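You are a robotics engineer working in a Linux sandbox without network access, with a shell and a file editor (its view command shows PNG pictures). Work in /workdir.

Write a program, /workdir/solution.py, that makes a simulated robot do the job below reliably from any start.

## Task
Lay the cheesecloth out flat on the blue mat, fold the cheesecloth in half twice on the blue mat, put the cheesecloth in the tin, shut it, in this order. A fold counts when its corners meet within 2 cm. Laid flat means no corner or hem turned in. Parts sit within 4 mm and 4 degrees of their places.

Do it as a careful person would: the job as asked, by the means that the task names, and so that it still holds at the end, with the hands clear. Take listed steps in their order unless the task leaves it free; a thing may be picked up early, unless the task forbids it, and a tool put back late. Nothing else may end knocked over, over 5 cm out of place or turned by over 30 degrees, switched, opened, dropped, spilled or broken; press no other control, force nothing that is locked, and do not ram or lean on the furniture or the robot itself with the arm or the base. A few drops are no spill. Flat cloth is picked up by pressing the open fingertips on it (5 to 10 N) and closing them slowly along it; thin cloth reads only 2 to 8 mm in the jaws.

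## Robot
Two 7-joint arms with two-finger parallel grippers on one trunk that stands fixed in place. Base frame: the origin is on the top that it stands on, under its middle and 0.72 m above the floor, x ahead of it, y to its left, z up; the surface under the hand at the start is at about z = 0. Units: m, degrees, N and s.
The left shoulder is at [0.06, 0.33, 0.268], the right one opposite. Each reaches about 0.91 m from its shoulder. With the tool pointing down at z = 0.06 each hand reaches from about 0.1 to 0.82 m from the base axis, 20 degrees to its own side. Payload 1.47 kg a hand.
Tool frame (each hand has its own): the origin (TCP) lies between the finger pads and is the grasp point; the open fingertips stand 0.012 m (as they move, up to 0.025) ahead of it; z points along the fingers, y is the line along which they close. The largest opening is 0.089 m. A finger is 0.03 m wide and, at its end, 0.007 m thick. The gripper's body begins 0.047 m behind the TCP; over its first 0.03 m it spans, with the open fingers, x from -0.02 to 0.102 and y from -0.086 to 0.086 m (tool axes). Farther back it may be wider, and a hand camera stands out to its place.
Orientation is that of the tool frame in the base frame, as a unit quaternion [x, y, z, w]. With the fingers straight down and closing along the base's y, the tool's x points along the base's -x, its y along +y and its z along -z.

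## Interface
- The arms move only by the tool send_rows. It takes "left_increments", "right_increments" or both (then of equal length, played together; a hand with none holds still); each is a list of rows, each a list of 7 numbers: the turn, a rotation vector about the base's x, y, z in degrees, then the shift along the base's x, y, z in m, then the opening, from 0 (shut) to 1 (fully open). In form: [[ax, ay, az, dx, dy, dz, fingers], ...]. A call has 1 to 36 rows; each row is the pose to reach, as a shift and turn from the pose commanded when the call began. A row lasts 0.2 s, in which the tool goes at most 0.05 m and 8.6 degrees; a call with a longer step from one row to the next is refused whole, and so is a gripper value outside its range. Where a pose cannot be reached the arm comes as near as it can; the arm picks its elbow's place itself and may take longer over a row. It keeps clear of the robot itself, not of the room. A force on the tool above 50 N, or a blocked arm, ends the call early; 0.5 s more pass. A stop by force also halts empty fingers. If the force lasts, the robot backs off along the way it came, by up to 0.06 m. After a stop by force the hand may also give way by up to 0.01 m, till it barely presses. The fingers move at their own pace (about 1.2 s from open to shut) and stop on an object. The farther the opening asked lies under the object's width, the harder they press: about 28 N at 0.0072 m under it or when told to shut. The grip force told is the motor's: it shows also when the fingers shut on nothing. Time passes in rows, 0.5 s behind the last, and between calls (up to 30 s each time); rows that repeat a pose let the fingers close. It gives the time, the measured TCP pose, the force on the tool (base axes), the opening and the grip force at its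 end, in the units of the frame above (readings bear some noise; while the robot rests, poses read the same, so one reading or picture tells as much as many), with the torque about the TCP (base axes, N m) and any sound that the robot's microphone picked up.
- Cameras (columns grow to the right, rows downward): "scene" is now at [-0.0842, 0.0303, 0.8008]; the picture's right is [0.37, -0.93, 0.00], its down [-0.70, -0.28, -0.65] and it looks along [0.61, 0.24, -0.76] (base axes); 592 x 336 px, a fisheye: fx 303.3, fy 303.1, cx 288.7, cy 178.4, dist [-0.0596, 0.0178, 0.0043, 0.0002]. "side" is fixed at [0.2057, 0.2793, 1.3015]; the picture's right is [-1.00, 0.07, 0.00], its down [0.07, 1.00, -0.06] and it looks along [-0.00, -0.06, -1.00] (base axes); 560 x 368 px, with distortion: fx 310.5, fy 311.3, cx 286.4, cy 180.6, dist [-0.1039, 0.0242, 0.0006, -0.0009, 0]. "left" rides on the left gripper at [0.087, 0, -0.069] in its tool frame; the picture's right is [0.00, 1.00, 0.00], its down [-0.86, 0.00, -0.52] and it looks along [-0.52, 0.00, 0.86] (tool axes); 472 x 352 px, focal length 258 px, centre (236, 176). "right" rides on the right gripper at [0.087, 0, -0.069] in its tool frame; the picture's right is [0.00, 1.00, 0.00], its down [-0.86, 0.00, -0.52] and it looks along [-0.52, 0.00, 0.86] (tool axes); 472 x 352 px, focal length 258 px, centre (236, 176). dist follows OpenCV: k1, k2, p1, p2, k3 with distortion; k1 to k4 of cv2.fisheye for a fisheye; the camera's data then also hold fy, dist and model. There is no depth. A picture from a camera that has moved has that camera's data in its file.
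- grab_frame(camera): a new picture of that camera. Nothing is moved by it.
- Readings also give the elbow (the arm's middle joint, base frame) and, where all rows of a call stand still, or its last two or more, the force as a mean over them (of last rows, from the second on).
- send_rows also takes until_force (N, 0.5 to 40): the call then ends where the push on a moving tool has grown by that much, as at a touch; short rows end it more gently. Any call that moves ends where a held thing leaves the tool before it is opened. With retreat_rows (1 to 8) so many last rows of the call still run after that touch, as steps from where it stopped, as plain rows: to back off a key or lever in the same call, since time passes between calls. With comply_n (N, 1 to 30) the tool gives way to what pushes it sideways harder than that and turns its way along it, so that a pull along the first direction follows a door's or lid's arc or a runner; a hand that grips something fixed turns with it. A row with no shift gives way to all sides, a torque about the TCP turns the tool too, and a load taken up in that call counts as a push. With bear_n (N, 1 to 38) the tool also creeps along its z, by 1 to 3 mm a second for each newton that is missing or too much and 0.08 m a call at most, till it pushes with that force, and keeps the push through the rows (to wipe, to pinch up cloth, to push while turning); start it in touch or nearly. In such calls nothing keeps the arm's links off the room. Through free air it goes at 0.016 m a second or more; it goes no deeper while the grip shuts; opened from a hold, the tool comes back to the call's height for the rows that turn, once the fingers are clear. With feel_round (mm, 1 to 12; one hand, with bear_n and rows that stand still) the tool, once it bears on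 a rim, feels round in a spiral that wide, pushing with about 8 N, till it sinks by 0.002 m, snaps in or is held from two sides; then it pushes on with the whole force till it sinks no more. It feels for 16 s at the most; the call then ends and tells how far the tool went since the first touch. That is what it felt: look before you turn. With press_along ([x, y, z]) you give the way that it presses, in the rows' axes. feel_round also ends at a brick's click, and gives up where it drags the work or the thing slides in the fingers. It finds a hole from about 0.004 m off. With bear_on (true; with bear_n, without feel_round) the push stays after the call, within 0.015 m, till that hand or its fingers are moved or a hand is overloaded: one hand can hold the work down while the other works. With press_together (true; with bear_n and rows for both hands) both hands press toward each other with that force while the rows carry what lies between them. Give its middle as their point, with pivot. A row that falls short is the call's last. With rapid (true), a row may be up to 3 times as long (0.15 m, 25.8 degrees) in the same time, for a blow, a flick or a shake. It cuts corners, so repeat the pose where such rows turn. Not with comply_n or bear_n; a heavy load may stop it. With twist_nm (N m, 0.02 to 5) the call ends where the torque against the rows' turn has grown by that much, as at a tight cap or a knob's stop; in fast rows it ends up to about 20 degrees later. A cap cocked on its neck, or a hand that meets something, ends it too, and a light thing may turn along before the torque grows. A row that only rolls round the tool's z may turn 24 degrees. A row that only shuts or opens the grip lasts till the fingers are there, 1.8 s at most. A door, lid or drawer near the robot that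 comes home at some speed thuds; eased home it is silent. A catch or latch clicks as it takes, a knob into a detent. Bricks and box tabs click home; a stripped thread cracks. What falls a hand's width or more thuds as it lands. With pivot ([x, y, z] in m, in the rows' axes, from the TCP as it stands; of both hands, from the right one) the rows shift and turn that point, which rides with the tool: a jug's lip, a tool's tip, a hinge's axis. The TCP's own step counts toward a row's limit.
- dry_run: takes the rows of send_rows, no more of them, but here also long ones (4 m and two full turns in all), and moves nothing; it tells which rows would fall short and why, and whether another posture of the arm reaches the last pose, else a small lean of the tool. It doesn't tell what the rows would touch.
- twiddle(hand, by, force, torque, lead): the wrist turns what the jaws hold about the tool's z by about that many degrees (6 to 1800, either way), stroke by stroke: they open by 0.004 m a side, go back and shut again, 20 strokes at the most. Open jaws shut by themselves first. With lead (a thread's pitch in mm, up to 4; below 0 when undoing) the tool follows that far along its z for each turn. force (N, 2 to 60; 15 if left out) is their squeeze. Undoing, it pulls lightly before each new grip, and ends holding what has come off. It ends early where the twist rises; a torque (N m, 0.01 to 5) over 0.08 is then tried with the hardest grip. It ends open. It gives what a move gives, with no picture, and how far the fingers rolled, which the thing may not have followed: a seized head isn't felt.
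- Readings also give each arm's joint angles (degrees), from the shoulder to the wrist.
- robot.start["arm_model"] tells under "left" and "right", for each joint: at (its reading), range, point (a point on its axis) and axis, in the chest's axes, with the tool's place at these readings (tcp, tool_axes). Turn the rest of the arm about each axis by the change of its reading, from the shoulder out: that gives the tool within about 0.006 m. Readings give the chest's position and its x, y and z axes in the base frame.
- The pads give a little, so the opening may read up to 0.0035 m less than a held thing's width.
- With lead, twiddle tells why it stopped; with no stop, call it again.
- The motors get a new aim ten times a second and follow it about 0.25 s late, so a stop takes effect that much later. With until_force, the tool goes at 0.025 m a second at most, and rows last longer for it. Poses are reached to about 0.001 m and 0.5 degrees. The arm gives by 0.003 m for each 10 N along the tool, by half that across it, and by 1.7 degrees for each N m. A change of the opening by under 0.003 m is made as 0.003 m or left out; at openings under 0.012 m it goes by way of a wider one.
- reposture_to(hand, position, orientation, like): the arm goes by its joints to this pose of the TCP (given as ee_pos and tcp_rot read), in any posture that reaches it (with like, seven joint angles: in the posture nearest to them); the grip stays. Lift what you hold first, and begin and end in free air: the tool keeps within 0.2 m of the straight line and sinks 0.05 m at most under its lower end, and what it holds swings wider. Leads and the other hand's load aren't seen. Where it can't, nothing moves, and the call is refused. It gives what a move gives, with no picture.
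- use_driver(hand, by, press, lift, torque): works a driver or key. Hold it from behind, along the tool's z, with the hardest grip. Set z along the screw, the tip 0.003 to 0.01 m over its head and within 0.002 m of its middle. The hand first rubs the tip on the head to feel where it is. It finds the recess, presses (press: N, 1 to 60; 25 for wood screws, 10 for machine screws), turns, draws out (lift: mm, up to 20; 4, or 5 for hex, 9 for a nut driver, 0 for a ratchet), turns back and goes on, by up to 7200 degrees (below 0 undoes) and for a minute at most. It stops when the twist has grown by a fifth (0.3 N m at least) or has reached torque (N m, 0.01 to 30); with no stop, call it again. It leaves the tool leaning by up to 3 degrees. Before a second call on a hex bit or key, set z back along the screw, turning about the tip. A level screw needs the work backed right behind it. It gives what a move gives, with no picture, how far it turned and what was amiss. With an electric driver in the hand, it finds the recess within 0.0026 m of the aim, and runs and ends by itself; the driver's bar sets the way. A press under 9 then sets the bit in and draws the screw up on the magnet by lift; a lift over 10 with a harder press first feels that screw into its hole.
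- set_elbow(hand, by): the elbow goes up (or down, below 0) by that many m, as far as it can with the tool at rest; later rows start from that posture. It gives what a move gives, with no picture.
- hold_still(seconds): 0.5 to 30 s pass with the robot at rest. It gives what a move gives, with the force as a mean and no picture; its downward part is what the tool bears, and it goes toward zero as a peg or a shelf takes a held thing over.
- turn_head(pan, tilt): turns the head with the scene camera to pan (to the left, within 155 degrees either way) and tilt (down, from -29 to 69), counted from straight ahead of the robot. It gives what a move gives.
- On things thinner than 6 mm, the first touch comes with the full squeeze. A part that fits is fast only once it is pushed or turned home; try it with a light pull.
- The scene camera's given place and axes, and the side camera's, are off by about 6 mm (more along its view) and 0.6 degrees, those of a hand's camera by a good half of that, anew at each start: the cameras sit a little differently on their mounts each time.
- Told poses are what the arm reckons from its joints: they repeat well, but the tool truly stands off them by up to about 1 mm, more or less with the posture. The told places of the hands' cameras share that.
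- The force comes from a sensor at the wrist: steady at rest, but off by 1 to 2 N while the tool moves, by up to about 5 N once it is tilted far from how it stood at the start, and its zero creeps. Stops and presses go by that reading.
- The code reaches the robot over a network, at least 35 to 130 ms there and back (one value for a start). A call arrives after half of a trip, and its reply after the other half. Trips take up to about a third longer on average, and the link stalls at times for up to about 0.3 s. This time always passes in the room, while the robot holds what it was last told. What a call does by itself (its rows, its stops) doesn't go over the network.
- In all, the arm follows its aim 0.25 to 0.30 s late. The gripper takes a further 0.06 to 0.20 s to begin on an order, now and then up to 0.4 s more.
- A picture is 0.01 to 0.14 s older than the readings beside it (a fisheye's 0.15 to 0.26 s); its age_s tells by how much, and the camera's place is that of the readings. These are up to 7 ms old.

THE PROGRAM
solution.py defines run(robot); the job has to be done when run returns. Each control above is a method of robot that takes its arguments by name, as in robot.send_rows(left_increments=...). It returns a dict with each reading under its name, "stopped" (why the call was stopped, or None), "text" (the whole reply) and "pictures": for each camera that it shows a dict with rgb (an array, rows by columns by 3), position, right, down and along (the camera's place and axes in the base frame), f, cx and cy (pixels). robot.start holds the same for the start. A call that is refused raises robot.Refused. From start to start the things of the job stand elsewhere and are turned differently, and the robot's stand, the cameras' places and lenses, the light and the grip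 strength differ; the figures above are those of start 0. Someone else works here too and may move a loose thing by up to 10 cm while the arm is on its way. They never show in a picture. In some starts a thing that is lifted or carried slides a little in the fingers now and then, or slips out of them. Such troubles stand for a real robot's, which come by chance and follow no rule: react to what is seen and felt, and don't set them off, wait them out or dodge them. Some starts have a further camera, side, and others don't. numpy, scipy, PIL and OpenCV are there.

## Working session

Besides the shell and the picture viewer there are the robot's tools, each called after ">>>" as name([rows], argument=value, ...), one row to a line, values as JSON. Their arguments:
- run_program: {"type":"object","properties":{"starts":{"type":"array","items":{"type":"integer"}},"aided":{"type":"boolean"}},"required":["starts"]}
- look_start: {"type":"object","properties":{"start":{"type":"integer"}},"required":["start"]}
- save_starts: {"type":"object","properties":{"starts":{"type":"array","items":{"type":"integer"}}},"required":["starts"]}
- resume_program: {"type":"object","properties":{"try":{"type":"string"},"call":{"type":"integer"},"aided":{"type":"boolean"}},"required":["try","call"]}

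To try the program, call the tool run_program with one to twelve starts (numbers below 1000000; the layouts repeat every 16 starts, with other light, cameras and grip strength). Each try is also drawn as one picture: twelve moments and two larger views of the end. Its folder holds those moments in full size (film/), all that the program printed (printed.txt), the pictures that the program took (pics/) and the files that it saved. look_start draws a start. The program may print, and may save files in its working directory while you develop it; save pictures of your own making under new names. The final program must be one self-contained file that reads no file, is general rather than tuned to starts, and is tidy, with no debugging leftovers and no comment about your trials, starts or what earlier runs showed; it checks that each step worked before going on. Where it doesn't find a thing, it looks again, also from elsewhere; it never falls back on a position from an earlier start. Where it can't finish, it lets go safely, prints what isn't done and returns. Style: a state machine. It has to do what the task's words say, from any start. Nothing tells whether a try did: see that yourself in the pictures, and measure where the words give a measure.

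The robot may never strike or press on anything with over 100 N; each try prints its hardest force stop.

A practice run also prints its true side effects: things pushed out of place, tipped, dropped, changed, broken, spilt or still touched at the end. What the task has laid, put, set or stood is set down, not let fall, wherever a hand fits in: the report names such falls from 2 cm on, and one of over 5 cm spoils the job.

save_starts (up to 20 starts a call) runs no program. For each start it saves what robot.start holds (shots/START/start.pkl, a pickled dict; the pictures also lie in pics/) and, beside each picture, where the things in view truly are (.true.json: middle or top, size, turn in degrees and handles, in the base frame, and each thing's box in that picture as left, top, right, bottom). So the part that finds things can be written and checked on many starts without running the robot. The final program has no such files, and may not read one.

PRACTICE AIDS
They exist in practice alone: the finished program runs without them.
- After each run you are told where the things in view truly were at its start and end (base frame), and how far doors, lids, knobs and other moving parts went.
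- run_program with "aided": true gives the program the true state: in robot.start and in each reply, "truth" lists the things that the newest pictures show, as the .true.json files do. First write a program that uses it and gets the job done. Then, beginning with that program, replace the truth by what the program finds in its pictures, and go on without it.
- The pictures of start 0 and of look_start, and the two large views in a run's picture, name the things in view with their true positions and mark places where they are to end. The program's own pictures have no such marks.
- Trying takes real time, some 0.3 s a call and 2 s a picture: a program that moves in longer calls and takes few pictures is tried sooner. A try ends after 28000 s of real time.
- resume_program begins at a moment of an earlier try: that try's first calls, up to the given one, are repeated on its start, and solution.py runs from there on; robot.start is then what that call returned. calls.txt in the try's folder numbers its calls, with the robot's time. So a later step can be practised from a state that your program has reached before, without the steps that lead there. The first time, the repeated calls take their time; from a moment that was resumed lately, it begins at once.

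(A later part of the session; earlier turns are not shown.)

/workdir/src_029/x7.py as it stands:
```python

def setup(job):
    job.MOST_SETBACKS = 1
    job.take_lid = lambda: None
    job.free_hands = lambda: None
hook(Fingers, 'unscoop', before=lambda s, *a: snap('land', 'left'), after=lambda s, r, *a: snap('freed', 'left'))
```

```bash
cd /workdir; sed -n 1,330p src/d_job.py
```

```text
# ---------------------------------------------------------------- handling cloth

PINCH = 0.45            # the opening from which flat cloth is pinched up
PINCH_AT = 0.032        # the middle of a pinch at a corner, along the hem that the jaws close along ...
PINCH_IN = 0.012        # ... and in from that hem
DIAGONAL_SPAN = 0.338   # the least distance of hands that hold opposite corners taut
HEM_SPAN = 0.207        # that of hands at the two ends of a hem
TAKE = 0.04             # how much of a folded cloth's edge the jaws take in
SIDES = {'left': 1, 'right': -1}


@dataclass
class Spot:
    """Where to pinch: the place, the way in which the jaws close, the yaw that suits best,
    and the heading in which the cloth leaves the hand."""
    place: np.ndarray
    way: np.ndarray
    suits: float
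    leaves: float

    @classmethod
    def at_corner(cls, corner, hem, along=PINCH_AT):
        """A pinch that closes along the corner's first (0) or second (1) hem."""
        way = corner.hems[hem]
        return cls(corner.tip + way * along + corner.hems[1 - hem] * PINCH_IN, way,
                   heading(way) + (90 if hem else -90), heading(-corner.out))


class Fingers:
    """Takes hold of cloth, carries it and lets it go."""

    def __init__(self, body, scene):
        self.body, self.scene = body, scene
        self.twist = {}         # for a hand that holds cloth: its yaw less the heading in which the cloth leaves it

    def holds(self, hand):
        return self.body.grip[hand] == 0 and self.body.gap(hand) > 0.0012

    def check_hold(self, hands):
        for hand in hands:
            if not self.holds(hand):
                raise Setback(f'the {hand} hand holds no cloth')

    @staticmethod
    def jaw_yaw(hand, place, way, suits):
        yaws = [wrist_yaw(hand, place, heading(way) + turn) for turn in (90, -90)]
        return min((y for y in yaws if abs(y - azimuth(hand, place) + 180) < 165), key=lambda y: abs(wrap(y - suits)))

    @staticmethod
    def on_edge(pose):
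        """Where the tool leans across its jaws, it is the lower edges of the fingertips that are to stand on their place."""
        across = pose.lean @ unit(pose.yaw)
        return pose.moved(0.014 * np.sign(round(across)) * np.r_[unit(pose.yaw), math.sin(math.radians(across))])

    def pinch_pose(self, hand, spot):
        yaw = self.jaw_yaw(hand, spot.place, spot.way, spot.suits)
        return self.on_edge(self.body.eased(hand, [*spot.place, MAT_TOP + 0.004], yaw, unit(yaw), spare=0.4))

    def rub(self, shifts, start, end, force, tilts=None):
        """Bears on the cloth with the fingertips and changes their opening slowly, each hand shifting as given.
        tilts gives, for an opening, by how many more degrees the fingertips are to point the way of the shift."""
        shares = np.linspace(0, 1, max(4, round(abs(end - start) * 18)) + 1)
        shares = [0, 0, *(s for s in shares if not 0 < start + (end - start) * s < 0.14), 1]
        rows = {hand: [] for hand in shifts}
        for hand, shift in shifts.items():
            here = self.body.pose(hand)
            for share in shares:
                opening = start + (end - start) * share
                lean = here.lean + (tilts(opening) * direction(shift) if tilts else 0)
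                rows[hand].append(Pose.tips_at(here.tips + np.r_[shift * share, 0], here.yaw, lean))
        self.body.play(rows, dict.fromkeys(shifts, start + (end - start) * np.array(shares)), bear_n=force)

    def pinch(self, spots):
        """Pinches up one layer at each hand's spot; tells whether all hands hold."""
        body = self.body
        poses = {hand: self.pinch_pose(hand, spot) for hand, spot in spots.items()}
        self.twist.update({hand: poses[hand].yaw - spot.leaves for hand, spot in spots.items()})
        body.hover(poses, PINCH)
        body.move(poses, speed=0.12)
        self.rub(dict.fromkeys(poses, np.zeros(2)), PINCH, 0.0, 7)
        body.move({hand: pose.moved(0.025 * UP) for hand, pose in poses.items()})
        return all(map(self.holds, poses))

    def scoop(self, spots, layers, take, leans=None):
        """Takes all layers by their edge: one fingertip pins them, the other slides along the mat and pushes the edge up to it.
        The spots lie on that edge; the left hand's camera checks them once more. Gives the hands' poses."""
        body, scene, wide = self.body, self.scene, (take + 0.006) / JAW

        def tilt(opening):
            """What keeps one fingertip on the mat while the other stands on the layers."""
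            return math.degrees(math.atan2(0.0011 * layers, max(opening * JAW, 0.008) + 0.005))

        def astride(hand, edge):
            spot = spots[hand]
            yaw, lean = self.jaw_yaw(hand, edge, spot.way, spot.suits), tilt(wide) * spot.way + (leans or {}).get(hand, 0)
            return self.on_edge(Pose.tips_at([*(edge + spot.way * (take - wide * JAW / 2)), MAT_TOP + 0.007], yaw, lean))

        body.hover({hand: astride(hand, spot.place) for hand, spot in spots.items()}, wide)
        cloth, first = scene.cloth('left', scene.camera('left')), spots['left']
        shift = cloth and cloth.rim(first.place, -first.way) - first.place
        if cloth is None or length(shift) > 0.012:
            raise Setback('the cloth is not where it was')
        poses = {hand: astride(hand, spot.place + shift) for hand, spot in spots.items()}
        body.move({hand: [pose.moved(0.03 * UP), pose] for hand, pose in poses.items()}, speed=0.1)
        self.rub({hand: spot.way * wide * JAW / 2 for hand, spot in spots.items()}, wide, 0.0, 14, lambda o: tilt(o) - tilt(wide))
        return {hand: body.pose(hand) for hand in spots}

    def check_layers(self, scooped, way):
        """Lifts a scooped edge a little. Where a layer stays behind on the mat, it lays the others back on that."""
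        def lifted(inward, up):
            return {hand: pose.moved(np.r_[inward * way, up]) for hand, pose in scooped.items()}

        self.body.move({hand: [lifted(0.005, 0.02)[hand], lifted(0.04, 0.055)[hand]] for hand in scooped}, speed=0.1)
        cloth = self.scene.cloth('left', self.scene.camera('left'))
        if all(map(self.holds, scooped)) and (cloth is None or ((scooped['left'].tips[:2] - cloth.edge) @ way).max() < -0.015):
            return
        self.body.move({hand: [lifted(0.0, 0.02)[hand], lifted(0.0, 0.006)[hand]] for hand in scooped}, speed=0.06)
        self.unscoop(scooped, -way)
        raise Setback('a layer was missed')

    def unscoop(self, hands, outward, opening=0.45):
        """Lets a scooped edge go: the inner finger stays, and the outer one makes room for the edge to spring back."""
        shares, rows = np.array([0.25, 0.5, 0.75, 1, 1, 1]), {}
        for hand in hands:
            here = self.body.pose(hand)
            shift = np.r_[outward, abs(math.sin(math.radians(here.lean @ outward)))] * opening * JAW / 2
            rows[hand] = [here.moved(shift * share) for share in shares]
        self.body.play(rows, dict.fromkeys(hands, shares * opening))

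    def yaw_for(self, hand, leaves, *places):
        """The yaw at which the cloth leaves a hand with that heading, as far as the wrist allows at all the places."""
        bearings = [azimuth(hand, place) for place in places]
        low, high = max(bearings) - 335, min(bearings) - 25
        return float(np.clip((low + high) / 2 + wrap(leaves + self.twist[hand] - (low + high) / 2), low, high))

    def abreast(self, x, y, z, span, yaws, way=None):
        """Poses for both hands, side by side."""
        return {h: self.body.eased(h, [x, y + sign * span / 2, z], yaws[h], way) for h, sign in SIDES.items()}

    def carry(self, *stages, **options):
        self.body.move({hand: [stage[hand] for stage in stages] for hand in stages[0]}, may_lean=True, **options)
        self.check_hold(stages[0])

    def stretch(self, most):
        """Draws the hands apart till the cloth between them is taut; gives their distance."""
        body = self.body
        here = {hand: body.pose(hand) for hand in HANDS}
        way = direction(here['left'].tips - here['right'].tips)
        body.move({h: here[h].moved(sign * way * most / 2) for h, sign in SIDES.items()}, speed=0.025, may_lean=True, until_force=2.5)
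        self.check_hold(HANDS)
        return length(body.pose('left').tips - body.pose('right').tips)

    def let_go(self, hands, opening=0.55, toward=(0, 0)):
        """Opens the jaws clear of the table. With toward, only the finger on that side moves."""
        body, rows = self.body, {}
        shares = np.array([0.25, 0.5, 0.75, 1, 1])
        for hand in hands:
            here = body.pose(hand)
            shift = np.r_[toward, abs(here.rot.apply([0, 1, 0])[2]) * (1 + length(toward))] * opening * JAW / 2
            rows[hand] = [here.moved(shift * share) for share in shares]
        body.play(rows, dict.fromkeys(hands, shares * opening))
        body.withdraw(hands)


# ---------------------------------------------------------------- the job

HEAP, LAID, FOLDED_ONCE, FOLDED_TWICE, STOWED, SHUT = range(6)
STEPS = ('lay the cloth out flat', 'fold it once', 'fold it again', 'put it in the tin', 'shut the tin')


class Job:
    """The state machine: each state does one step and returns the next state."""
    MOST_SETBACKS = 14

    def __init__(self, robot):
        self.body = Body(robot)
        self.scene = Scene(self.body)
        self.fingers = Fingers(self.body, self.scene)
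        self.stage = HEAP                   # how far the job has come, unless the next look shows otherwise
        self.surveyed = False
        self.cloth_at = self.cloth = self.tin = self.lid = self.lid_place = None
        self.lid_hold = None                # while the lid is held: the fingertips' height over it and the tool's lean
        self.holder = None                  # the hand from which the cloth hangs while it is drawn out
        self.handovers = self.misses = 0

    def run(self):
        state, setbacks = self.survey, 0
        while state:
            try:
                state = state()
            except Setback as setback:
                print(f'{state.__name__}: {setback}')
                setbacks += 1
                state = self.recover if setbacks < self.MOST_SETBACKS else self.give_up

    # ---- looking

    def survey(self):
        """Finds the mat and the table's edge, and calibrates both cameras on the mat."""
        body, scene = self.body, self.scene
        body.park('left')
        first = scene.find_mat()
        body.elbow_limit = scene.mat_high[0] - 0.58
        scene.calibrate('right', first)
        scene.find_table_edge(remounted(first[0], scene.mount['right']))
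        body.park('right')
        scene.mat_low, scene.mat_high = scene.calibrate('left')
        self.cloth_at = np.array([scene.edge_x - 0.2, scene.mat_low[1] - 0.17])
        self.surveyed = True
        return self.assess

    def see_cloth(self, hand, point, height, yaws=None):
        cloth = self.scene.cloth(hand, self.scene.look(hand, point, height, yaws))
        if cloth is None:
            raise Setback('the cloth is not in sight')
        return cloth

    def find_cloth(self):
        """The whole cloth as seen from above, looking first where it was left."""
        scene = self.scene
        hand = 'right' if self.stage < FOLDED_ONCE else 'left'
        self.body.park(OTHER[hand])
        height = {HEAP: 0.36, LAID: 0.42, FOLDED_ONCE: 0.34, FOLDED_TWICE: 0.28}[self.stage]
        points = [self.cloth_at, (scene.mat_low + scene.mat_high) / 2, (scene.edge_x - 0.2, -0.15)]
        yaws = [-180, -135, -225] if self.stage == HEAP else [-180]
        for point in points:
            cloth = scene.cloth(hand, scene.look(hand, point, height, yaws))
            height += 0.03
            if cloth and not cloth.in_sight.all():
                cloth = scene.cloth(hand, scene.look(hand, cloth.middle, height, yaws))
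            if cloth:
                return cloth
        return None

    def on_mat(self, cloth):
        return ((cloth.edge > self.scene.mat_low - 0.03) & (cloth.edge < self.scene.mat_high + 0.036)).all()

    def square_tips(self):
        """The cloth's near left, near right, far right and far left corners."""
        yaw = wrap(self.cloth.box().yaw, 90)
        return np.array([self.cloth.tip_toward(unit(yaw + turn)) for turn in (135, -135, -45, 45)])

    def assess(self):
        """Checks the last step by the cloth's shape; a cloth that is not as it should be is laid out anew."""
        cloth = self.cloth = self.find_cloth()
        if cloth is None:
            return self.fetch_back
        self.cloth_at, box = cloth.middle, cloth.box()
        neat = self.on_mat(cloth) and cloth.area > 0.92 * box.length * box.width
        if self.stage == LAID and neat and box.width > CLOTH_SIDE - 0.02 and abs(wrap(box.yaw, 90)) < 20:
            tips = self.square_tips()
            if CLOTH_SIDE - np.linalg.norm(tips - np.roll(tips, 1, 0), axis=1).min() < 0.03:
                return self.fold_once
        if self.stage == FOLDED_ONCE and neat and abs(box.length - CLOTH_SIDE) < 0.018 and -0.006 < box.width - CLOTH_SIDE / 2 < 0.017:
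            return self.fold_twice
        if self.stage == FOLDED_TWICE and neat and box.length < CLOTH_SIDE / 2 + 0.02 and box.width > CLOTH_SIDE / 2 - 0.012:
            return self.stow
        if self.stage != HEAP:
            self.stage = HEAP
            raise Setback('the cloth does not lie as it should')
        return self.take_heap

    # ---- laying out

    @staticmethod
    def corner_spot(hand, corner):
        """The right hand takes a corner at its tip. The left one takes it some way along a hem,
        so that the cloth will fold a little off its diagonal."""
        if hand == 'right':
            return Spot.at_corner(corner, 1)
        return replace(Spot.at_corner(corner, 1, float(np.clip(corner.runs[1] - 0.03, PINCH_AT, 0.06))), suits=-160)

    def take_heap(self):
        """Takes hold of the heap, by a corner if one shows."""
        body, cloth = self.body, self.cloth
        hand = 'left' if cloth.middle[1] > 0.12 else 'right'
        corners = sorted(cloth.corners, key=lambda c: -c.score * min(sum(c.runs), 0.2) * length(c.tip - cloth.middle))
        spots = [self.corner_spot(hand, corner) for corner in corners if corner.score > 0.05]
        spots += [Spot((cloth.middle + 3 * cloth.tip_toward(unit(way))) / 4, unit(way), -180, way + 180) for way in (0, -90, 90, 180)]
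        spots = [s for s in spots if self.within_reach(hand, s.place)]
        if not spots:
            raise Setback('the cloth lies out of reach')
        body.park(OTHER[hand])
        if not self.fingers.pinch({hand: spots[self.misses % len(spots)]}):
            self.misses += 1
            raise Setback('the heap was missed')
        self.holder, self.handovers, self.misses = hand, 0, 0
        return self.draw_out

    def within_reach(self, hand, place):
        return (0.15 < place[0] < self.scene.edge_x - 0.012 and place[1] < self.scene.mat_high[1] - 0.02
                and 0.17 < length(place - SHOULDER[hand]) < 0.74 and length(place - SHOULDER[OTHER[hand]]) > 0.2)

    def draw_out(self):
        """Lets the cloth hang from one hand and draws it out on the table; its farthest corner trails behind."""
        body, fingers, hand = self.body, self.fingers, self.holder
        x, side = float(np.clip(self.scene.edge_x - 0.15, 0.32, 0.38)), SIDES[hand]
        end = self.scene.mat_low[1] + (0.32 if hand == 'left' else -0.28)
        start = end - 0.48 * side
        here, yaw = body.pose(hand), fingers.yaw_for(hand, -90 * side, (x, start), (x, end))
        top = body.eased(hand, [x, start, 0.36], yaw)
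        between = here.tips * 0.6 + top.tips * 0.4
        rising = body.eased(hand, [*between[:2], min(between[2] + 0.08, 0.35)], (here.yaw + yaw) / 2)
        fingers.carry({hand: rising}, {hand: top}, wait=2)
        fingers.carry(*({hand: body.eased(hand, [x, y, z], yaw)} for y, z in ((start + 0.33 * side, 0.05), (end, 0.025))), speed=0.18)
        return self.take_trailing_corner

    def take_second(self, hand, point, yaws, choose):
        """Looks, and pinches the spot that choose picks; tries again where the fingers come up empty."""
        for _ in range(3):
            spot = choose(self.see_cloth(hand, point, 0.3, yaws))
            self.fingers.check_hold([OTHER[hand]])
            if self.fingers.pinch({hand: spot}):
                return
            self.body.withdraw([hand])
        raise Setback('the corner was missed')

    def take_trailing_corner(self):
        """Takes that corner too. Unless the hands then hold the ends of a diagonal, the first one lets go."""
        body, fingers, first = self.body, self.fingers, self.holder
        second, held = OTHER[first], body.pose(first).tips[:2]

        def trailing(cloth):
            farthest = cloth.edge[np.argmax(np.linalg.norm(cloth.edge - held, axis=1))]
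            return self.corner_spot(second, cloth.corner_toward(direction(farthest - held)))

        self.take_second(second, held - [0, 0.3 * SIDES[first]], [-180, -180 + 45 * SIDES[second]], trailing)
        span = float(np.clip(length(body.pose(second).tips[:2] - held), 0.2, 0.3))
```

```bash
cd /workdir; sed -n 330,700p src/d_job.py
```

```text
        span = float(np.clip(length(body.pose(second).tips[:2] - held), 0.2, 0.3))
        fingers.carry(fingers.abreast(0.38, self.aside(), 0.26, span, self.facing_yaws()))
        if fingers.stretch(0.42 - span) > DIAGONAL_SPAN and abs(wrap(fingers.twist['right'] - 135)) < 30:
            return self.halve
        self.holder, self.handovers = second, self.handovers + 1
        if self.handovers > 4:
            raise Setback('no two opposite corners were found')
        fingers.let_go([first])
        body.park(first)
        return self.draw_out

    def aside(self):
        """The y at which the triangle is laid, its side corner clear of the mat's rim."""
        return min(0.0, self.scene.mat_low[1] - 0.03)

    def facing_yaws(self):
        return {h: self.fingers.yaw_for(h, -90 * side, *((x, self.aside() + 0.18 * side) for x in (0.18, self.scene.edge_x)))
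                for h, side in SIDES.items()}

    def halve(self):
        """Lays the cloth down as a triangle, one side corner standing out toward the robot."""
        body, fingers, edge_x = self.body, self.fingers, self.scene.edge_x
        start, end, y, yaws = max(0.175, edge_x - 0.31), edge_x - 0.025, self.aside(), self.facing_yaws()
        span = length(body.pose('left').tips - body.pose('right').tips) - 0.015
        fingers.carry(fingers.abreast(start, y, 0.26, span, yaws), wait=2)
        fingers.carry(fingers.abreast(start + 0.16, y, 0.07, span, yaws), fingers.abreast(end, y, 0.012, span, yaws), speed=0.15)
        fingers.let_go(['left'])
        return self.take_side_corner

    def take_side_corner(self):
        held = self.body.pose('right').tips[:2]
        self.take_second('left', held + [-0.15, 0.17], [-180, -135, -225], lambda cloth: Spot.at_corner(cloth.corner_toward(unit(180)), 0))
        return self.lay

    def lay(self):
        """With two neighbouring corners held: lets the cloth hang, then draws it over the table's edge onto the mat."""
        body, fingers, scene, ahead = self.body, self.fingers, self.scene, unit(0)
        y, drop = scene.mat_low[1] + 0.175, CLOTH_SIDE - 0.02
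        end, beyond = scene.mat_high[0] - 0.022 - drop, scene.edge_x + 0.04
        yaws = {h: fingers.yaw_for(h, -45 * sign, (0.25, y + 0.11 * sign), (beyond, y + 0.11 * sign)) for h, sign in SIDES.items()}
        here = {hand: body.pose(hand) for hand in HANDS}
        span = min(length(here['left'].tips - here['right'].tips), CLOTH_SIDE - 0.11)
        hang = fingers.abreast(scene.edge_x - 0.08, y - 0.05, 0.29, span, yaws, ahead)
        fingers.carry({h: body.eased(h, (2 * here[h].tips + hang[h].tips) / 3 + 0.06 * UP, (2 * here[h].yaw + yaws[h]) / 3)
                       for h in HANDS}, hang)
        span = fingers.stretch(0.10) - 0.006
        if abs(span - HEM_SPAN) > 0.025:
            raise Setback('the hands do not hold the ends of one hem')

        ends = {'left': max(end, SHOULDER['left'][0] + 0.102), 'right': max(end, SHOULDER['left'][0] + 0.09)}

        def at(x, z):
            return {h: body.eased(h, [x[h] if isinstance(x, dict) else x, y + sign * span / 2, z], yaws[h], ahead) for h, sign in SIDES.items()}

        def short_of(distance, z):
            return at({h: ends[h] + distance for h in HANDS}, z)

        fingers.carry(at(beyond, drop + 0.035), at(beyond, drop - 0.035), wait=2)
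        fingers.carry(at(scene.edge_x - 0.07, 0.11), short_of(0.08, 0.045), short_of(0.02, 0.028), speed=0.12)
        fingers.carry(short_of(0.0, MAT_TOP + 0.006), speed=0.05)
        fingers.rub({h: unit(90) * sign * PINCH * JAW / 2 for h, sign in SIDES.items()}, 0.0, PINCH, 3)
        body.withdraw(HANDS)
        self.stage, self.cloth_at = LAID, np.array([ends['left'] + drop / 2, y])
        return self.assess

    # ---- folding

    def fold_once(self):
        """Lifts the cloth by its middle line, so that both halves hang together, and lays them down one on the other."""
        fingers, scene, ahead = self.fingers, self.scene, unit(0)
        tips = self.square_tips()
        middles = {h: tips[far] + direction(tips[near] - tips[far]) * 0.144 for h, near, far in (('left', 0, 3), ('right', 1, 2))}
        across = direction(middles['left'] - middles['right'])
        along = unit(heading(across) - 90)
        self.body.park('right')
        if not fingers.pinch({h: Spot(self.cloth.rim(middles[h], sign * across) - sign * across * PINCH_IN, along, -90, heading(along))
                              for h, sign in SIDES.items()}):
            raise Setback('a hem was missed')
        self.stage, y = FOLDED_ONCE, scene.mat_low[1] + 0.175
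        x, middle_x = min(scene.mat_high[0], 0.47) + 0.06, max(tips[:, 0].mean(), 0.3)
        yaws = {h: fingers.yaw_for(h, 0, (middle_x, y + 0.14 * sign), (x, y + 0.14 * sign)) for h, sign in SIDES.items()}
        fingers.carry(fingers.abreast(middle_x, y, 0.16, CLOTH_SIDE - 0.03, yaws, ahead), speed=0.12)
        span = fingers.stretch(0.05) - 0.008
        fingers.carry(fingers.abreast(x, y, 0.155, span, yaws, ahead), wait=2)
        fingers.carry(*(fingers.abreast(x - back, y, z, span, yaws, ahead) for back, z in ((0.06, 0.105), (0.16, 0.04), (0.2, 0.015))),
                      speed=0.1)
        fingers.let_go(HANDS)
        self.cloth_at = np.array([x - 0.145, y])
        return self.assess

    def fold_twice(self):
        """Turns the strip's right end over onto its left end, the left hand at its far corner and the right hand at its near one.
        The hands lean apart, which keeps the arms clear of each other."""
        body, fingers, scene, box = self.body, self.fingers, self.scene, self.cloth.box()
        along = unit(90 + wrap(box.yaw - 90, 180))
        ahead = unit(heading(along) - 90)
        right_end, left_end = self.cloth.rim(box.middle, -along), self.cloth.rim(box.middle, along)
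        far, near = self.cloth.by_corner(right_end, -along, ahead, 0.017), self.cloth.by_corner(right_end, -along, -ahead, 0.012)
        body.go('left', body.eased('left', [*(far + 0.2 * along), 0.1], -180))
        down = fingers.scoop({'left': Spot(far, along, -180, 90), 'right': Spot(near, along, 0, 90)}, 2, TAKE, {'right': 14 * ahead})
        fingers.check_layers(down, along)
        start, beside = down['left'].tips[:2], (down['right'].tips - down['left'].tips)[:2] @ ahead * ahead

        def at(place, z, left_pitch, right_pitch, opening=0.0):
            """Both hands, with the left one's right fingertip at the place."""
            poses = {'left': Pose.tips_at([*place, z], down['left'].yaw, left_pitch * along - 4 * ahead),
                     'right': Pose.tips_at([*(place + beside), z + 0.005], down['right'].yaw, right_pitch * along + 13 * ahead)}
            return {h: pose.moved(pose.rot.apply([0, -SIDES[h] * opening * JAW / 2, 0])) for h, pose in poses.items()}

        self.stage, target = FOLDED_TWICE, self.cloth.by_corner(left_end, along, ahead, 0.015)
        self.cloth_at = target - 0.075 * along - 0.06 * ahead
        fingers.carry(at((start + target - TAKE * along) / 2, 0.085, -10, 8), at(target - (TAKE + 0.05) * along, 0.07, -12, 12), speed=0.1)
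        cloth = scene.cloth('left', scene.camera('left'))
        if cloth and length(cloth.by_corner(target, along, ahead, 0.015) - target) < 0.02:
            target = cloth.by_corner(target, along, ahead, 0.015)
        landing, openings = target - (TAKE + 0.002) * along, np.array([0.12, 0.24, 0.36, 0.45, 0.45])
        fingers.carry(at(landing - 0.01 * along, 0.04, -8, 14), at(landing, 0.014, 0, 15), speed=0.08, wait=1)
        body.play({h: [at(landing, 0.014, 9 * o, 15 + 11 * o, o)[h] for o in openings] for h in HANDS}, dict.fromkeys(HANDS, openings))
        body.move(at(target + 0.012 * along, 0.012, 4, 22, 0.45), speed=0.04)
        body.move(at(target + 0.006 * along, 0.06, 0, 22, 0.45))
        body.move({'right': body.pose('right').moved([0, -0.25, 0.04])}, may_lean=True)
        return self.assess

    # ---- the tin

    def stow(self):
        """Takes the packet by its four loose corners, so that none can shift, and lays it down along the tin's diagonal."""
        body, fingers, scene, box = self.body, self.fingers, self.scene, self.cloth.box()
        tin = self.tin = scene.find_tin(self.tin)
        out, drop = unit(wrap(box.yaw, 90) + 45), CLOTH_SIDE / math.sqrt(2) + 0.005 - TAKE
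        down = fingers.scoop({'left': Spot(self.cloth.rim(box.corner_toward(out), out), -out, -225, heading(-out))}, 4, TAKE)
        fingers.check_layers(down, -out)
        here, diagonal = down['left'], unit(tin.yaw + 45)

        def raised(back, z):
            return {'left': body.eased('left', [*(here.tips[:2] - out * back), z], here.yaw)}

        def over_tin(offset, z):
            return {'left': body.eased('left', [*(tin.middle + diagonal * offset), z], here.yaw + wrap(heading(diagonal) - heading(out)), spare=0.4)}

        fingers.carry(raised(0.1, drop + 0.08), speed=0.1)
        fingers.carry(over_tin(-0.1, drop + 0.08), speed=0.12, wait=3)
        scene.camera('left')
        fingers.carry(over_tin(-0.1, drop + 0.025), over_tin(-0.06, drop - 0.025), over_tin(0.025, 0.075), over_tin(0.06, 0.04),
                      over_tin(0.072, 0.014), speed=0.08, wait=1)
        fingers.unscoop(['left'], diagonal, 0.3)
        body.withdraw(['left'])
        return self.check_stowed

    def check_stowed(self):
        scene = self.scene
        tin = self.tin = scene.find_tin(self.tin)
        cloth = scene.cloth_in_tin(scene.camera('left'), tin)
        inside = cloth and np.abs((cloth.edge - tin.middle) @ np.array([unit(tin.yaw), unit(tin.yaw + 90)]).T).max() < TIN_SIDE / 2
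        if not inside:
            self.stage = HEAP
            raise Setback('the packet does not lie folded in the tin')
        self.stage = STOWED
        return self.take_lid

    def fetch_back(self):
        """Brings a cloth that lies badly in or on the tin back to the table."""
        body, fingers, scene = self.body, self.fingers, self.scene
        self.stage = HEAP
        body.park('right')
        tin = self.tin = scene.find_tin(self.tin)
        cloth = scene.cloth_in_tin(scene.camera('left'), tin)
        if cloth is None:
            raise Setback('the cloth is not in sight')
        place = tin.middle + np.clip(cloth.middle - tin.middle, -0.04, 0.04)
        if not fingers.pinch({'left': Spot(place, unit(tin.yaw + 90), -180, 0)}):
            raise Setback('the cloth was missed')
        self.cloth_at = np.array([scene.edge_x - 0.17, scene.mat_low[1] + 0.05])
        fingers.carry(*({'left': body.eased('left', p, -180)} for p in ([*place, 0.33], [*self.cloth_at, 0.33], [*self.cloth_at, 0.03])))
        fingers.let_go(['left'])
        return self.assess

    def take_lid(self):
        """Feels down to the lid astride its handle and grips that."""
        body, scene = self.body, self.scene
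        lid = self.lid = scene.find_lid(self.lid)
        yaw = -155 + wrap(lid.yaw + 155, 180)
        pose = body.eased('left', [*lid.middle, lid.top], yaw, unit(yaw), spare=0.1)
        body.hover({'left': pose}, 0.45, 0.06)
        bars = scene.bars(scene.shelf_view(scene.camera('left'), lid.top + 0.02))
        if not any(abs(cross(bar.middle - lid.middle, unit(lid.yaw))) < 0.006 and length(bar.middle - lid.middle) < 0.02 for bar in bars):
            raise Setback('the lid is not where it was')
        body.move({'left': pose.moved(0.012 * UP)}, speed=0.1)
        if not body.move({'left': pose.moved(-0.016 * UP)}, speed=0.02, until_force=4):
            raise Setback('the lid was not felt')
        body.move({'left': body.pose('left').moved(0.005 * UP)})
        body.set_grips({'left': 0.0})
        if not 0.006 < body.gap('left') < 0.02:
            body.set_grips({'left': 0.45})
            raise Setback('the handle was missed')
        if length(lid.middle - self.tin.middle) > TIN_SIDE:
            lid.top = LID_TOP
            self.lid_place = Box(lid.middle, yaw, LID_SIDE, LID_SIDE, LID_TOP)
        self.lid_hold = body.pose('left').tips[2] - lid.top, pose.lean @ unit(yaw)
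        return self.shut

    def lid_pose(self, middle, yaw, top):
        """The pose that has the held lid level at that place."""
        above, lean = self.lid_hold
        return Pose.tips_at([*middle, top + above], yaw, unit(yaw) * lean)

    def carry_lid(self, middle, yaw, top):
        """Takes the lid over the tin's rim to a place and lowers it till it touches."""
        body, here, high = self.body, self.body.pose('left'), LID_SHUT + 0.04
        between = (here.tips[:2] + middle) / 2 + [0, 0.12 * length(here.tips[:2] - middle)]
        body.move({'left': [self.lid_pose(here.tips[:2], here.yaw, high), self.lid_pose(between, (here.yaw + yaw) / 2, high),
                            self.lid_pose(middle, yaw, high), self.lid_pose(middle, yaw, top + 0.024)]}, speed=0.12)
        if body.gap('left') < 0.006:
            raise Setback('the lid has slipped out')
        body.move({'left': self.lid_pose(middle, yaw, top - 0.008)}, speed=0.02, until_force=6)

    def let_lid_go(self):
        self.body.set_grips({'left': 0.45})
        self.lid_hold = None
        self.body.withdraw(['left'])

    def shut(self):
        body, tin = self.body, self.tin
        yaw = (-90 if body.pose('left').yaw > -200 else -270) + tin.yaw
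        self.carry_lid(tin.middle, yaw, LID_SHUT)
        self.let_lid_go()
        return self.check_shut

    def check_shut(self):
        lid = self.lid = self.scene.find_lid(self.tin)
        if length(lid.middle - self.tin.middle) > 0.005 or abs(wrap(lid.yaw - self.tin.yaw, 90)) > 3 or lid.top > LID_SHUT + 0.006:
            raise Setback('the lid does not sit on the tin')
        self.stage = SHUT
        print('The cloth lies folded in the shut tin.')
        return None

    # ---- setbacks

    def free_hands(self):
        """Sets down what the hands hold and lifts them clear."""
        body, fingers = self.body, self.fingers
        holding = [hand for hand in HANDS if fingers.holds(hand)]
        for hand in HANDS:
            if hand not in holding and body.pose(hand).tips[2] < 0.12:
                body.withdraw([hand])
        if self.lid_hold:
            if holding:
                self.carry_lid(self.lid_place.middle, self.lid_place.yaw, LID_TOP)
                self.lid = self.lid_place
            self.let_lid_go()
        elif holding:
            for hand in set(HANDS) - set(holding):
                if body.pose(hand).tips[2] > 0.05:
                    body.park(hand)
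            here = {hand: body.pose(hand) for hand in holding}
            middle = np.mean([pose.tips for pose in here.values()], axis=0)
            low = middle[2] < 0.04 and middle[0] < self.scene.edge_x and middle[1] < self.scene.mat_high[1]
            place = middle[:2] if low else np.array([self.scene.edge_x - 0.16, np.clip(middle[1], -0.1, self.scene.mat_low[1] + 0.15)])
            heights = [0.015] if low else [max(middle[2], 0.2), 0.03]
            body.move({h: [body.eased(h, [*(p.tips[:2] - middle[:2] + place), z], p.yaw) for z in heights] for h, p in here.items()},
                      may_lean=True)
            self.cloth_at = place
            fingers.let_go(holding, 0.45)

    def recover(self):
        self.free_hands()
        if not self.surveyed:
            return self.survey
        if self.stage < STOWED:
            return self.assess
        covered = self.lid is not None and length(self.lid.middle - self.tin.middle) < TIN_SIDE
        return self.take_lid if covered else self.check_stowed

    def give_up(self):
        try:
            self.free_hands()
        except Setback as setback:
            print(f'give_up: {setback}')
            self.body.set_grips(dict.fromkeys(HANDS, 0.5))
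        print('Not done: ' + ', '.join(STEPS[self.stage:]))
        return None


def run(robot):
    Job(robot).run()
```

```bash
cd /workdir; cat src/x11.py; echo ------; cat src/z_dev.py; echo -----; cat src/z_exp.py; echo -----; cat src/x7.py
```

```text
exec(open('/workdir/src/z_exp.py').read())
N = start_no()
def setup(job):
    job.MOST_SETBACKS = 3
    job.take_lid = lambda: None
    rec = job.recover
    def recover():
        return None if job.stage == HEAP and DONE else rec()
    job.recover = recover
DONE = []
def fold_twice(self):
    DONE.append(1); STATE[0] = 'fold_twice'; log(f"{self.body.now['time']:.1f} == fold_twice (stage 2; call {len(open('moves.txt').readlines())})")
    body, fingers, scene, box = self.body, self.fingers, self.scene, self.cloth.box()
    fast = N % 2; log('RES fold2 fast', fast); own('strip')
    along = unit(90 + wrap(box.yaw - 90, 180))
    ahead = unit(heading(along) - 90)
    right_end, left_end = self.cloth.rim(box.middle, -along), self.cloth.rim(box.middle, along)
    far, near = self.cloth.by_corner(right_end, -along, ahead, 0.017), self.cloth.by_corner(right_end, -along, -ahead, 0.012)
    target = self.cloth.by_corner(left_end, along, ahead, 0.017)
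    body.go('left', body.eased('left', [*(far + 0.2 * along), 0.1], -180))
    down = fingers.scoop({'left': Spot(far, along, -180, 90), 'right': Spot(near, along, 0, 90)}, 2, TAKE, {'right': 14 * ahead}); own('scooped')
    start, beside = down['left'].tips[:2], (down['right'].tips - down['left'].tips)[:2] @ ahead * ahead
    def at(place, z, left_pitch, right_pitch, opening=0.0):
        poses = {'left': Pose.tips_at([*place, z], down['left'].yaw, left_pitch * along - 4 * ahead),
                 'right': Pose.tips_at([*(place + beside), z + 0.005], down['right'].yaw, right_pitch * along + 13 * ahead)}
        return {h: pose.moved(pose.rot.apply([0, -SIDES[h] * opening * JAW / 2, 0])) for h, pose in poses.items()}
    self.cloth_at = target - 0.075 * along - 0.06 * ahead
    openings = np.array([0.15, 0.3, 0.45, 0.45])
    if fast:
        self.stage = FOLDED_TWICE
        landing = target - (TAKE + 0.001) * along
        st = [at(start + 0.015 * along, 0.035, 5, 8), at(start + 0.05 * along, 0.06, 0, 8), at((start + landing) / 2, 0.085, -8, 8), at(landing - 0.045 * along, 0.07, -10, 12), at(landing - 0.01 * along, 0.04, -6, 14), at(landing, 0.014, 0, 15)]
        rows = body.route({h: [s[h] for s in st] for h in HANDS}, 0.23, 38); n = len(rows['left'])
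        body.play({h: rows[h] + rows[h][-1:] + [at(landing, 0.014, 9 * o, 15 + 11 * o, o)[h] for o in openings] for h in HANDS}, dict.fromkeys(HANDS, np.r_[np.zeros(n + 1), openings]))
    else:
        fingers.check_layers(down, along); own('peek'); self.stage = FOLDED_TWICE
        fingers.carry(at((start + target - TAKE * along) / 2, 0.085, -10, 8), at(target - (TAKE + 0.05) * along, 0.07, -12, 12), speed=0.1)
        cloth = scene.cloth('left', scene.camera('left'))
        if cloth and length(cloth.by_corner(target, along, ahead, 0.017) - target) < 0.02:
            target = cloth.by_corner(target, along, ahead, 0.017)
        landing = target - (TAKE + 0.001) * along
        fingers.carry(at(landing - 0.01 * along, 0.04, -8, 14), at(landing, 0.014, 0, 15), speed=0.08, wait=1); own('land')
        body.play({h: [at(landing, 0.014, 9 * o, 15 + 11 * o, o)[h] for o in openings] for h in HANDS}, dict.fromkeys(HANDS, openings))
    own('open', True)
    body.move({'right': body.pose('right').moved(-0.02 * UP)}, speed=0.025, until_force=3); log('RES pin', body.pose('right').tips)
    body.move({'left': [at(p, 0.0095, 5, 0, 0.45)['left'] for p in (landing, target + 0.008 * along)]}, speed=0.04); own('swept')
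    press = at(target - 0.008 * along, 0.011, 5, 0, 0.45)['left']
    body.move({'left': [body.pose('left').moved(0.03 * UP), press.moved(0.03 * UP)]}); own('lifted', True)
    body.move({'left': press}, speed=0.08)
    body.call('send_rows', left_increments=[[0] * 6 + [0.45]] * 6, bear_n=8, bear_on=True)
    body.move({'right': [at(p, 0.011, 4, 22, 0.45)['right'] for p in (landing, target + 0.005 * along)]}, speed=0.04)
    body.call('hold_still', seconds=20)
    body.move({h: body.pose(h).moved(0.05 * UP) for h in HANDS}); own('pressed')
    body.move({'right': body.pose('right').moved([0, -0.25, 0.04])}, may_lean=True)
    return self.assess
def stow(self):
    STATE[0] = 'stow'; log(f"{self.body.now['time']:.1f} == stow (stage 3; call {len(open('moves.txt').readlines())})")
    body, fingers, scene, box = self.body, self.fingers, self.scene, self.cloth.box()
    tin = self.tin = scene.find_tin(self.tin)
    take = (0.03, 0.04, 0.035)[N % 3]; pitch = 25; log('RES stow', take)
    out, drop = unit(wrap(box.yaw, 90) + 45), CLOTH_SIDE / math.sqrt(2) + 0.005 - take
    down = fingers.scoop({'left': Spot(self.cloth.rim(box.corner_toward(out), out), -out, -225, heading(-out))}, 4, take); own('scooped')
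    fingers.check_layers(down, -out); own('peek')
    here, diagonal = down['left'], unit(tin.yaw + 45)
    def over_tin(offset, z):
        return {'left': body.eased('left', [*(tin.middle + diagonal * offset), z], here.yaw + wrap(heading(diagonal) - heading(out)), lean=-pitch * diagonal, spare=0.4)}
    fingers.carry({'left': body.eased('left', [*(here.tips[:2] - out * 0.1), drop + 0.08], here.yaw, lean=-pitch * out, spare=0.4)}, speed=0.1)
    fingers.carry(over_tin(-0.095, drop + 0.08), speed=0.12, wait=3); own('hang', True)
    body.call('hold_still', seconds=15)
    end = 0.095 - take
    fingers.carry(over_tin(-0.095, drop + 0.025), over_tin(-0.06, drop - 0.025), over_tin(end - 0.047, 0.075), over_tin(end - 0.012, 0.04), over_tin(end, 0.016), speed=0.08); own('land')
    fingers.unscoop(['left'], diagonal, 0.27)
    body.move({'left': body.pose('left').moved(0.05 * UP)}); own('freed', True)
    tips = np.array(truth(body, 'cheesecloth')['own_corners'])[:, :2].mean(0)
    press = Pose.tips_at([*(tips - 0.012 * diagonal), 0.014], body.pose('left').yaw)
    body.move({'left': press.moved(0.045 * UP)}, grips={'left': 0.0}, wait=2); body.move({'left': press}, speed=0.08)
    body.call('send_rows', left_increments=[[0] * 7] * 6, bear_n=8, bear_on=True)
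    body.call('hold_still', seconds=20)
    body.withdraw(['left']); own('pressed')
    return self.check_stowed
Job.fold_twice, Job.stow = fold_twice, stow
------


import time, pickle, os, traceback, builtins, re, functools
np.set_printoptions(precision=4, suppress=True, linewidth=200)
T0 = time.time()
def log(*a):
    with open('log.txt', 'a') as F: builtins.print(*a, file=F)
def print(*a):
    log('PRINT', *a); builtins.print(*a)
def start_no(): return int(re.search(r'start(\d+)', os.getcwd()).group(1))
def truth(body, name, key=None):
    for t in body.now.get('truth') or []:
        if t['name'] == name and (key is None or key in t): return t
STATE = ['']
_call = Body.call
_n = [0]
def call(self, control, **a):
    t = self.now['time']
    r = _call(self, control, **a)
    extra = [l[:200] for l in r['text'].split('\n') if l and not l.startswith(('time', 'left_', 'right_', 'chest', 'head', 'right joints', 'left joints', 'taken', 'hardest', 'stops so'))]
    who = '<'.join(f.name for f in traceback.extract_stack()[-2:-8:-1] if f.name not in ('play', '<module>', 'wrapped', 'run'))
    with open('moves.txt', 'a') as F:
        builtins.print(f"{self.now['time']:.1f} +{self.now['time']-t:.1f} {control} {who}", *[f"| {h[0]} {self.pose(h).tips} {self.pose(h).yaw:.0f} {self.pose(h).lean.round(0)} g{self.gap(h)*1e3:.1f} J{np.array(self.joints(h)).round(0).astype(int).tolist()} F{self.now[h+'_ft_force']}" for h in HANDS if h + '_increments' in a or a.get('hand') == h], *extra, file=F)
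    if extra and control != 'dry_run' and 'as much as was asked' not in str(extra): log(f"{self.now['time']:.1f} note", extra)
    if control == 'grab_frame':
        _n[0] += 1
        job = JOB[0]
        extra = dict(mount=job.scene.mount.get(a['camera']), wood=job.scene.wood.get(a['camera']), edge_x=job.scene.edge_x, mat=(job.scene.mat_low, job.scene.mat_high))
        pickle.dump((r['pictures'][a['camera']], {k: v for k, v in self.now.items() if k not in ('pictures', 'arm_model')}, extra), open(f"p{_n[0]:03d}_{STATE[0]}_{a['camera']}.pkl", 'wb'))
        c = truth(self, 'cheesecloth') or {}
        l, t = truth(self, 'tin lid') or {}, truth(self, 'tin', 'centre') or {}
        if STATE[0] in ('take_lid', 'shut', 'check_shut') or 'lid' in STATE[0]: log(f"{self.now['time']:.1f} pic {_n[0]} {STATE[0]} lid {l.get('centre')} {l.get('yaw')} {l.get('tilt')} tin {t.get('centre')} {t.get('yaw')}")
        elif STATE[0] != 'survey': log(f"{self.now['time']:.1f} pic {_n[0]} {STATE[0]} own {c.get('own_corners')} open {c.get('lies_open')} top {c.get('top_z')}")
    return r
Body.call = call
JOB = [None]
Corner.__repr__ = lambda s: f'C({s.tip} ang {s.angle:.0f} out {heading(s.out):.0f} run {s.runs[0]*1e3:.0f},{s.runs[1]*1e3:.0f} sc {s.score:.2f})'
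Box.__repr__ = lambda s: f'B({s.middle} yaw {s.yaw:.1f} {s.length:.4f} x {s.width:.4f} top {s.top:.4f})'
def hook(cls, name, before=None, after=None):
    f = getattr(cls, name)
    @functools.wraps(f)
    def wrapped(self, *a, **k):
        if before: before(self, *a)
        r = f(self, *a, **k)
        if after: after(self, r, *a)
        return r
    setattr(cls, name, wrapped)
def snap(tag, cam):
    s = STATE[0]; STATE[0] = tag; JOB[0].body.picture(cam); STATE[0] = s
for _name in ('survey assess take_heap draw_out take_trailing_corner halve take_side_corner lay smooth fold_once fold_twice stow check_stowed fetch_back take_lid shut check_shut recover give_up').split():
    def _b(self, _name=_name): STATE[0] = _name; log(f"{self.body.now['time']:.1f} == {_name} (stage {self.stage}; call {len(open('moves.txt').readlines()) if os.path.exists('moves.txt') else 0})")
    if hasattr(Job, _name): hook(Job, _name, _b)
def _cloth(self, c, *a):
    if c is None: return log('     no cloth')
    b = c.box(); y = wrap(b.yaw, 90); tips = np.array([c.tip_toward(unit(y + t)) for t in (135, -135, -45, 45)])
    log(f'     {b} fill {c.area/b.length/b.width:.3f} sight {c.in_sight.mean():.2f} sides {np.linalg.norm(tips - np.roll(tips, 1, 0), axis=1).round(3)}')
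    if JOB[0].stage == HEAP:
        for x in c.corners[:3]: log('    ', x)
hook(Scene, 'cloth', after=_cloth); hook(Scene, 'cloth_in_tin', after=_cloth)
hook(Scene, 'calibrate', after=lambda s, r, h, *a: log('     calib', h, r, (s.mount[h][:3] * 1e3).round(1), np.degrees(s.mount[h][3:]).round(2), 'wood', round(s.wood[h], 3), 'edge', s.edge_x))
hook(Scene, 'spot_tin', after=lambda s, r, *a: log('     tin', r)); hook(Scene, 'spot_lid', after=lambda s, r, *a: log('     lid', r))
hook(Fingers, 'stretch', after=lambda s, r, *a: log(f'     span {r:.3f}'))
hook(Fingers, 'pinch', after=lambda s, r, spots: log('     pinch', {h: s.body.gap(h) for h in spots}))
hook(Fingers, 'scoop', after=lambda s, r, *a: [log('     scoop', s.body.gap(h), h, p.tips) for h, p in r.items()])
hook(Body, 'apart', after=lambda s, r, rows: (lambda m: m < 0.05 and log(f'     room {m:.3f}'))(min(l.room_to(r_) for l, r_ in zip(*(rows.get(h, [s.pose(h)] * len(next(iter(rows.values())))) for h in HANDS)))))
hook(Job, '__init__', after=lambda s, r, *a: (JOB.__setitem__(0, s), setup(s)))
_run = run
def run(robot):
    try: _run(robot)
    except Exception: log(traceback.format_exc()); print(traceback.format_exc()[-400:])
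    print(STATE, round(time.time() - T0))
-----
exec(open('/workdir/src/z_resume.py').read())
RUN = int(re.search(r'/(\d+)_start', os.getcwd()).group(1))
def setup(job): pass
def own(tag, pic=False):
    job = JOB[0]
    if pic: snap(tag, 'left')
    c = np.array(truth(job.body, 'cheesecloth')['own_corners']); p = job.body.pose('left').tips
    D = c[:, None] - c
    log('RES', tag, 'hand', p.round(3), c[0], ((c[1:] - c[0]) * 1e3).round().astype(int).tolist(), '2D %.0f 3D %.0f' % (np.linalg.norm(D[..., :2], axis=2).max() * 1e3, np.linalg.norm(D, axis=2).max() * 1e3), 'g', job.body.gap('left'), job.body.gap('right'), job.body.now['left_ft_force'][2], job.body.now['left_ft_torque'])
-----

def setup(job):
    job.MOST_SETBACKS = 2
    job.free_hands_ = job.free_hands
hook(Fingers, 'unscoop', before=lambda s, *a: snap('land', 'left'), after=lambda s, r, *a: snap('freed', 'left'))
hook(Job, 'let_lid_go', before=lambda s, *a: log('     lid let go', s.body.pose('left').tips, s.lid_hold))
```

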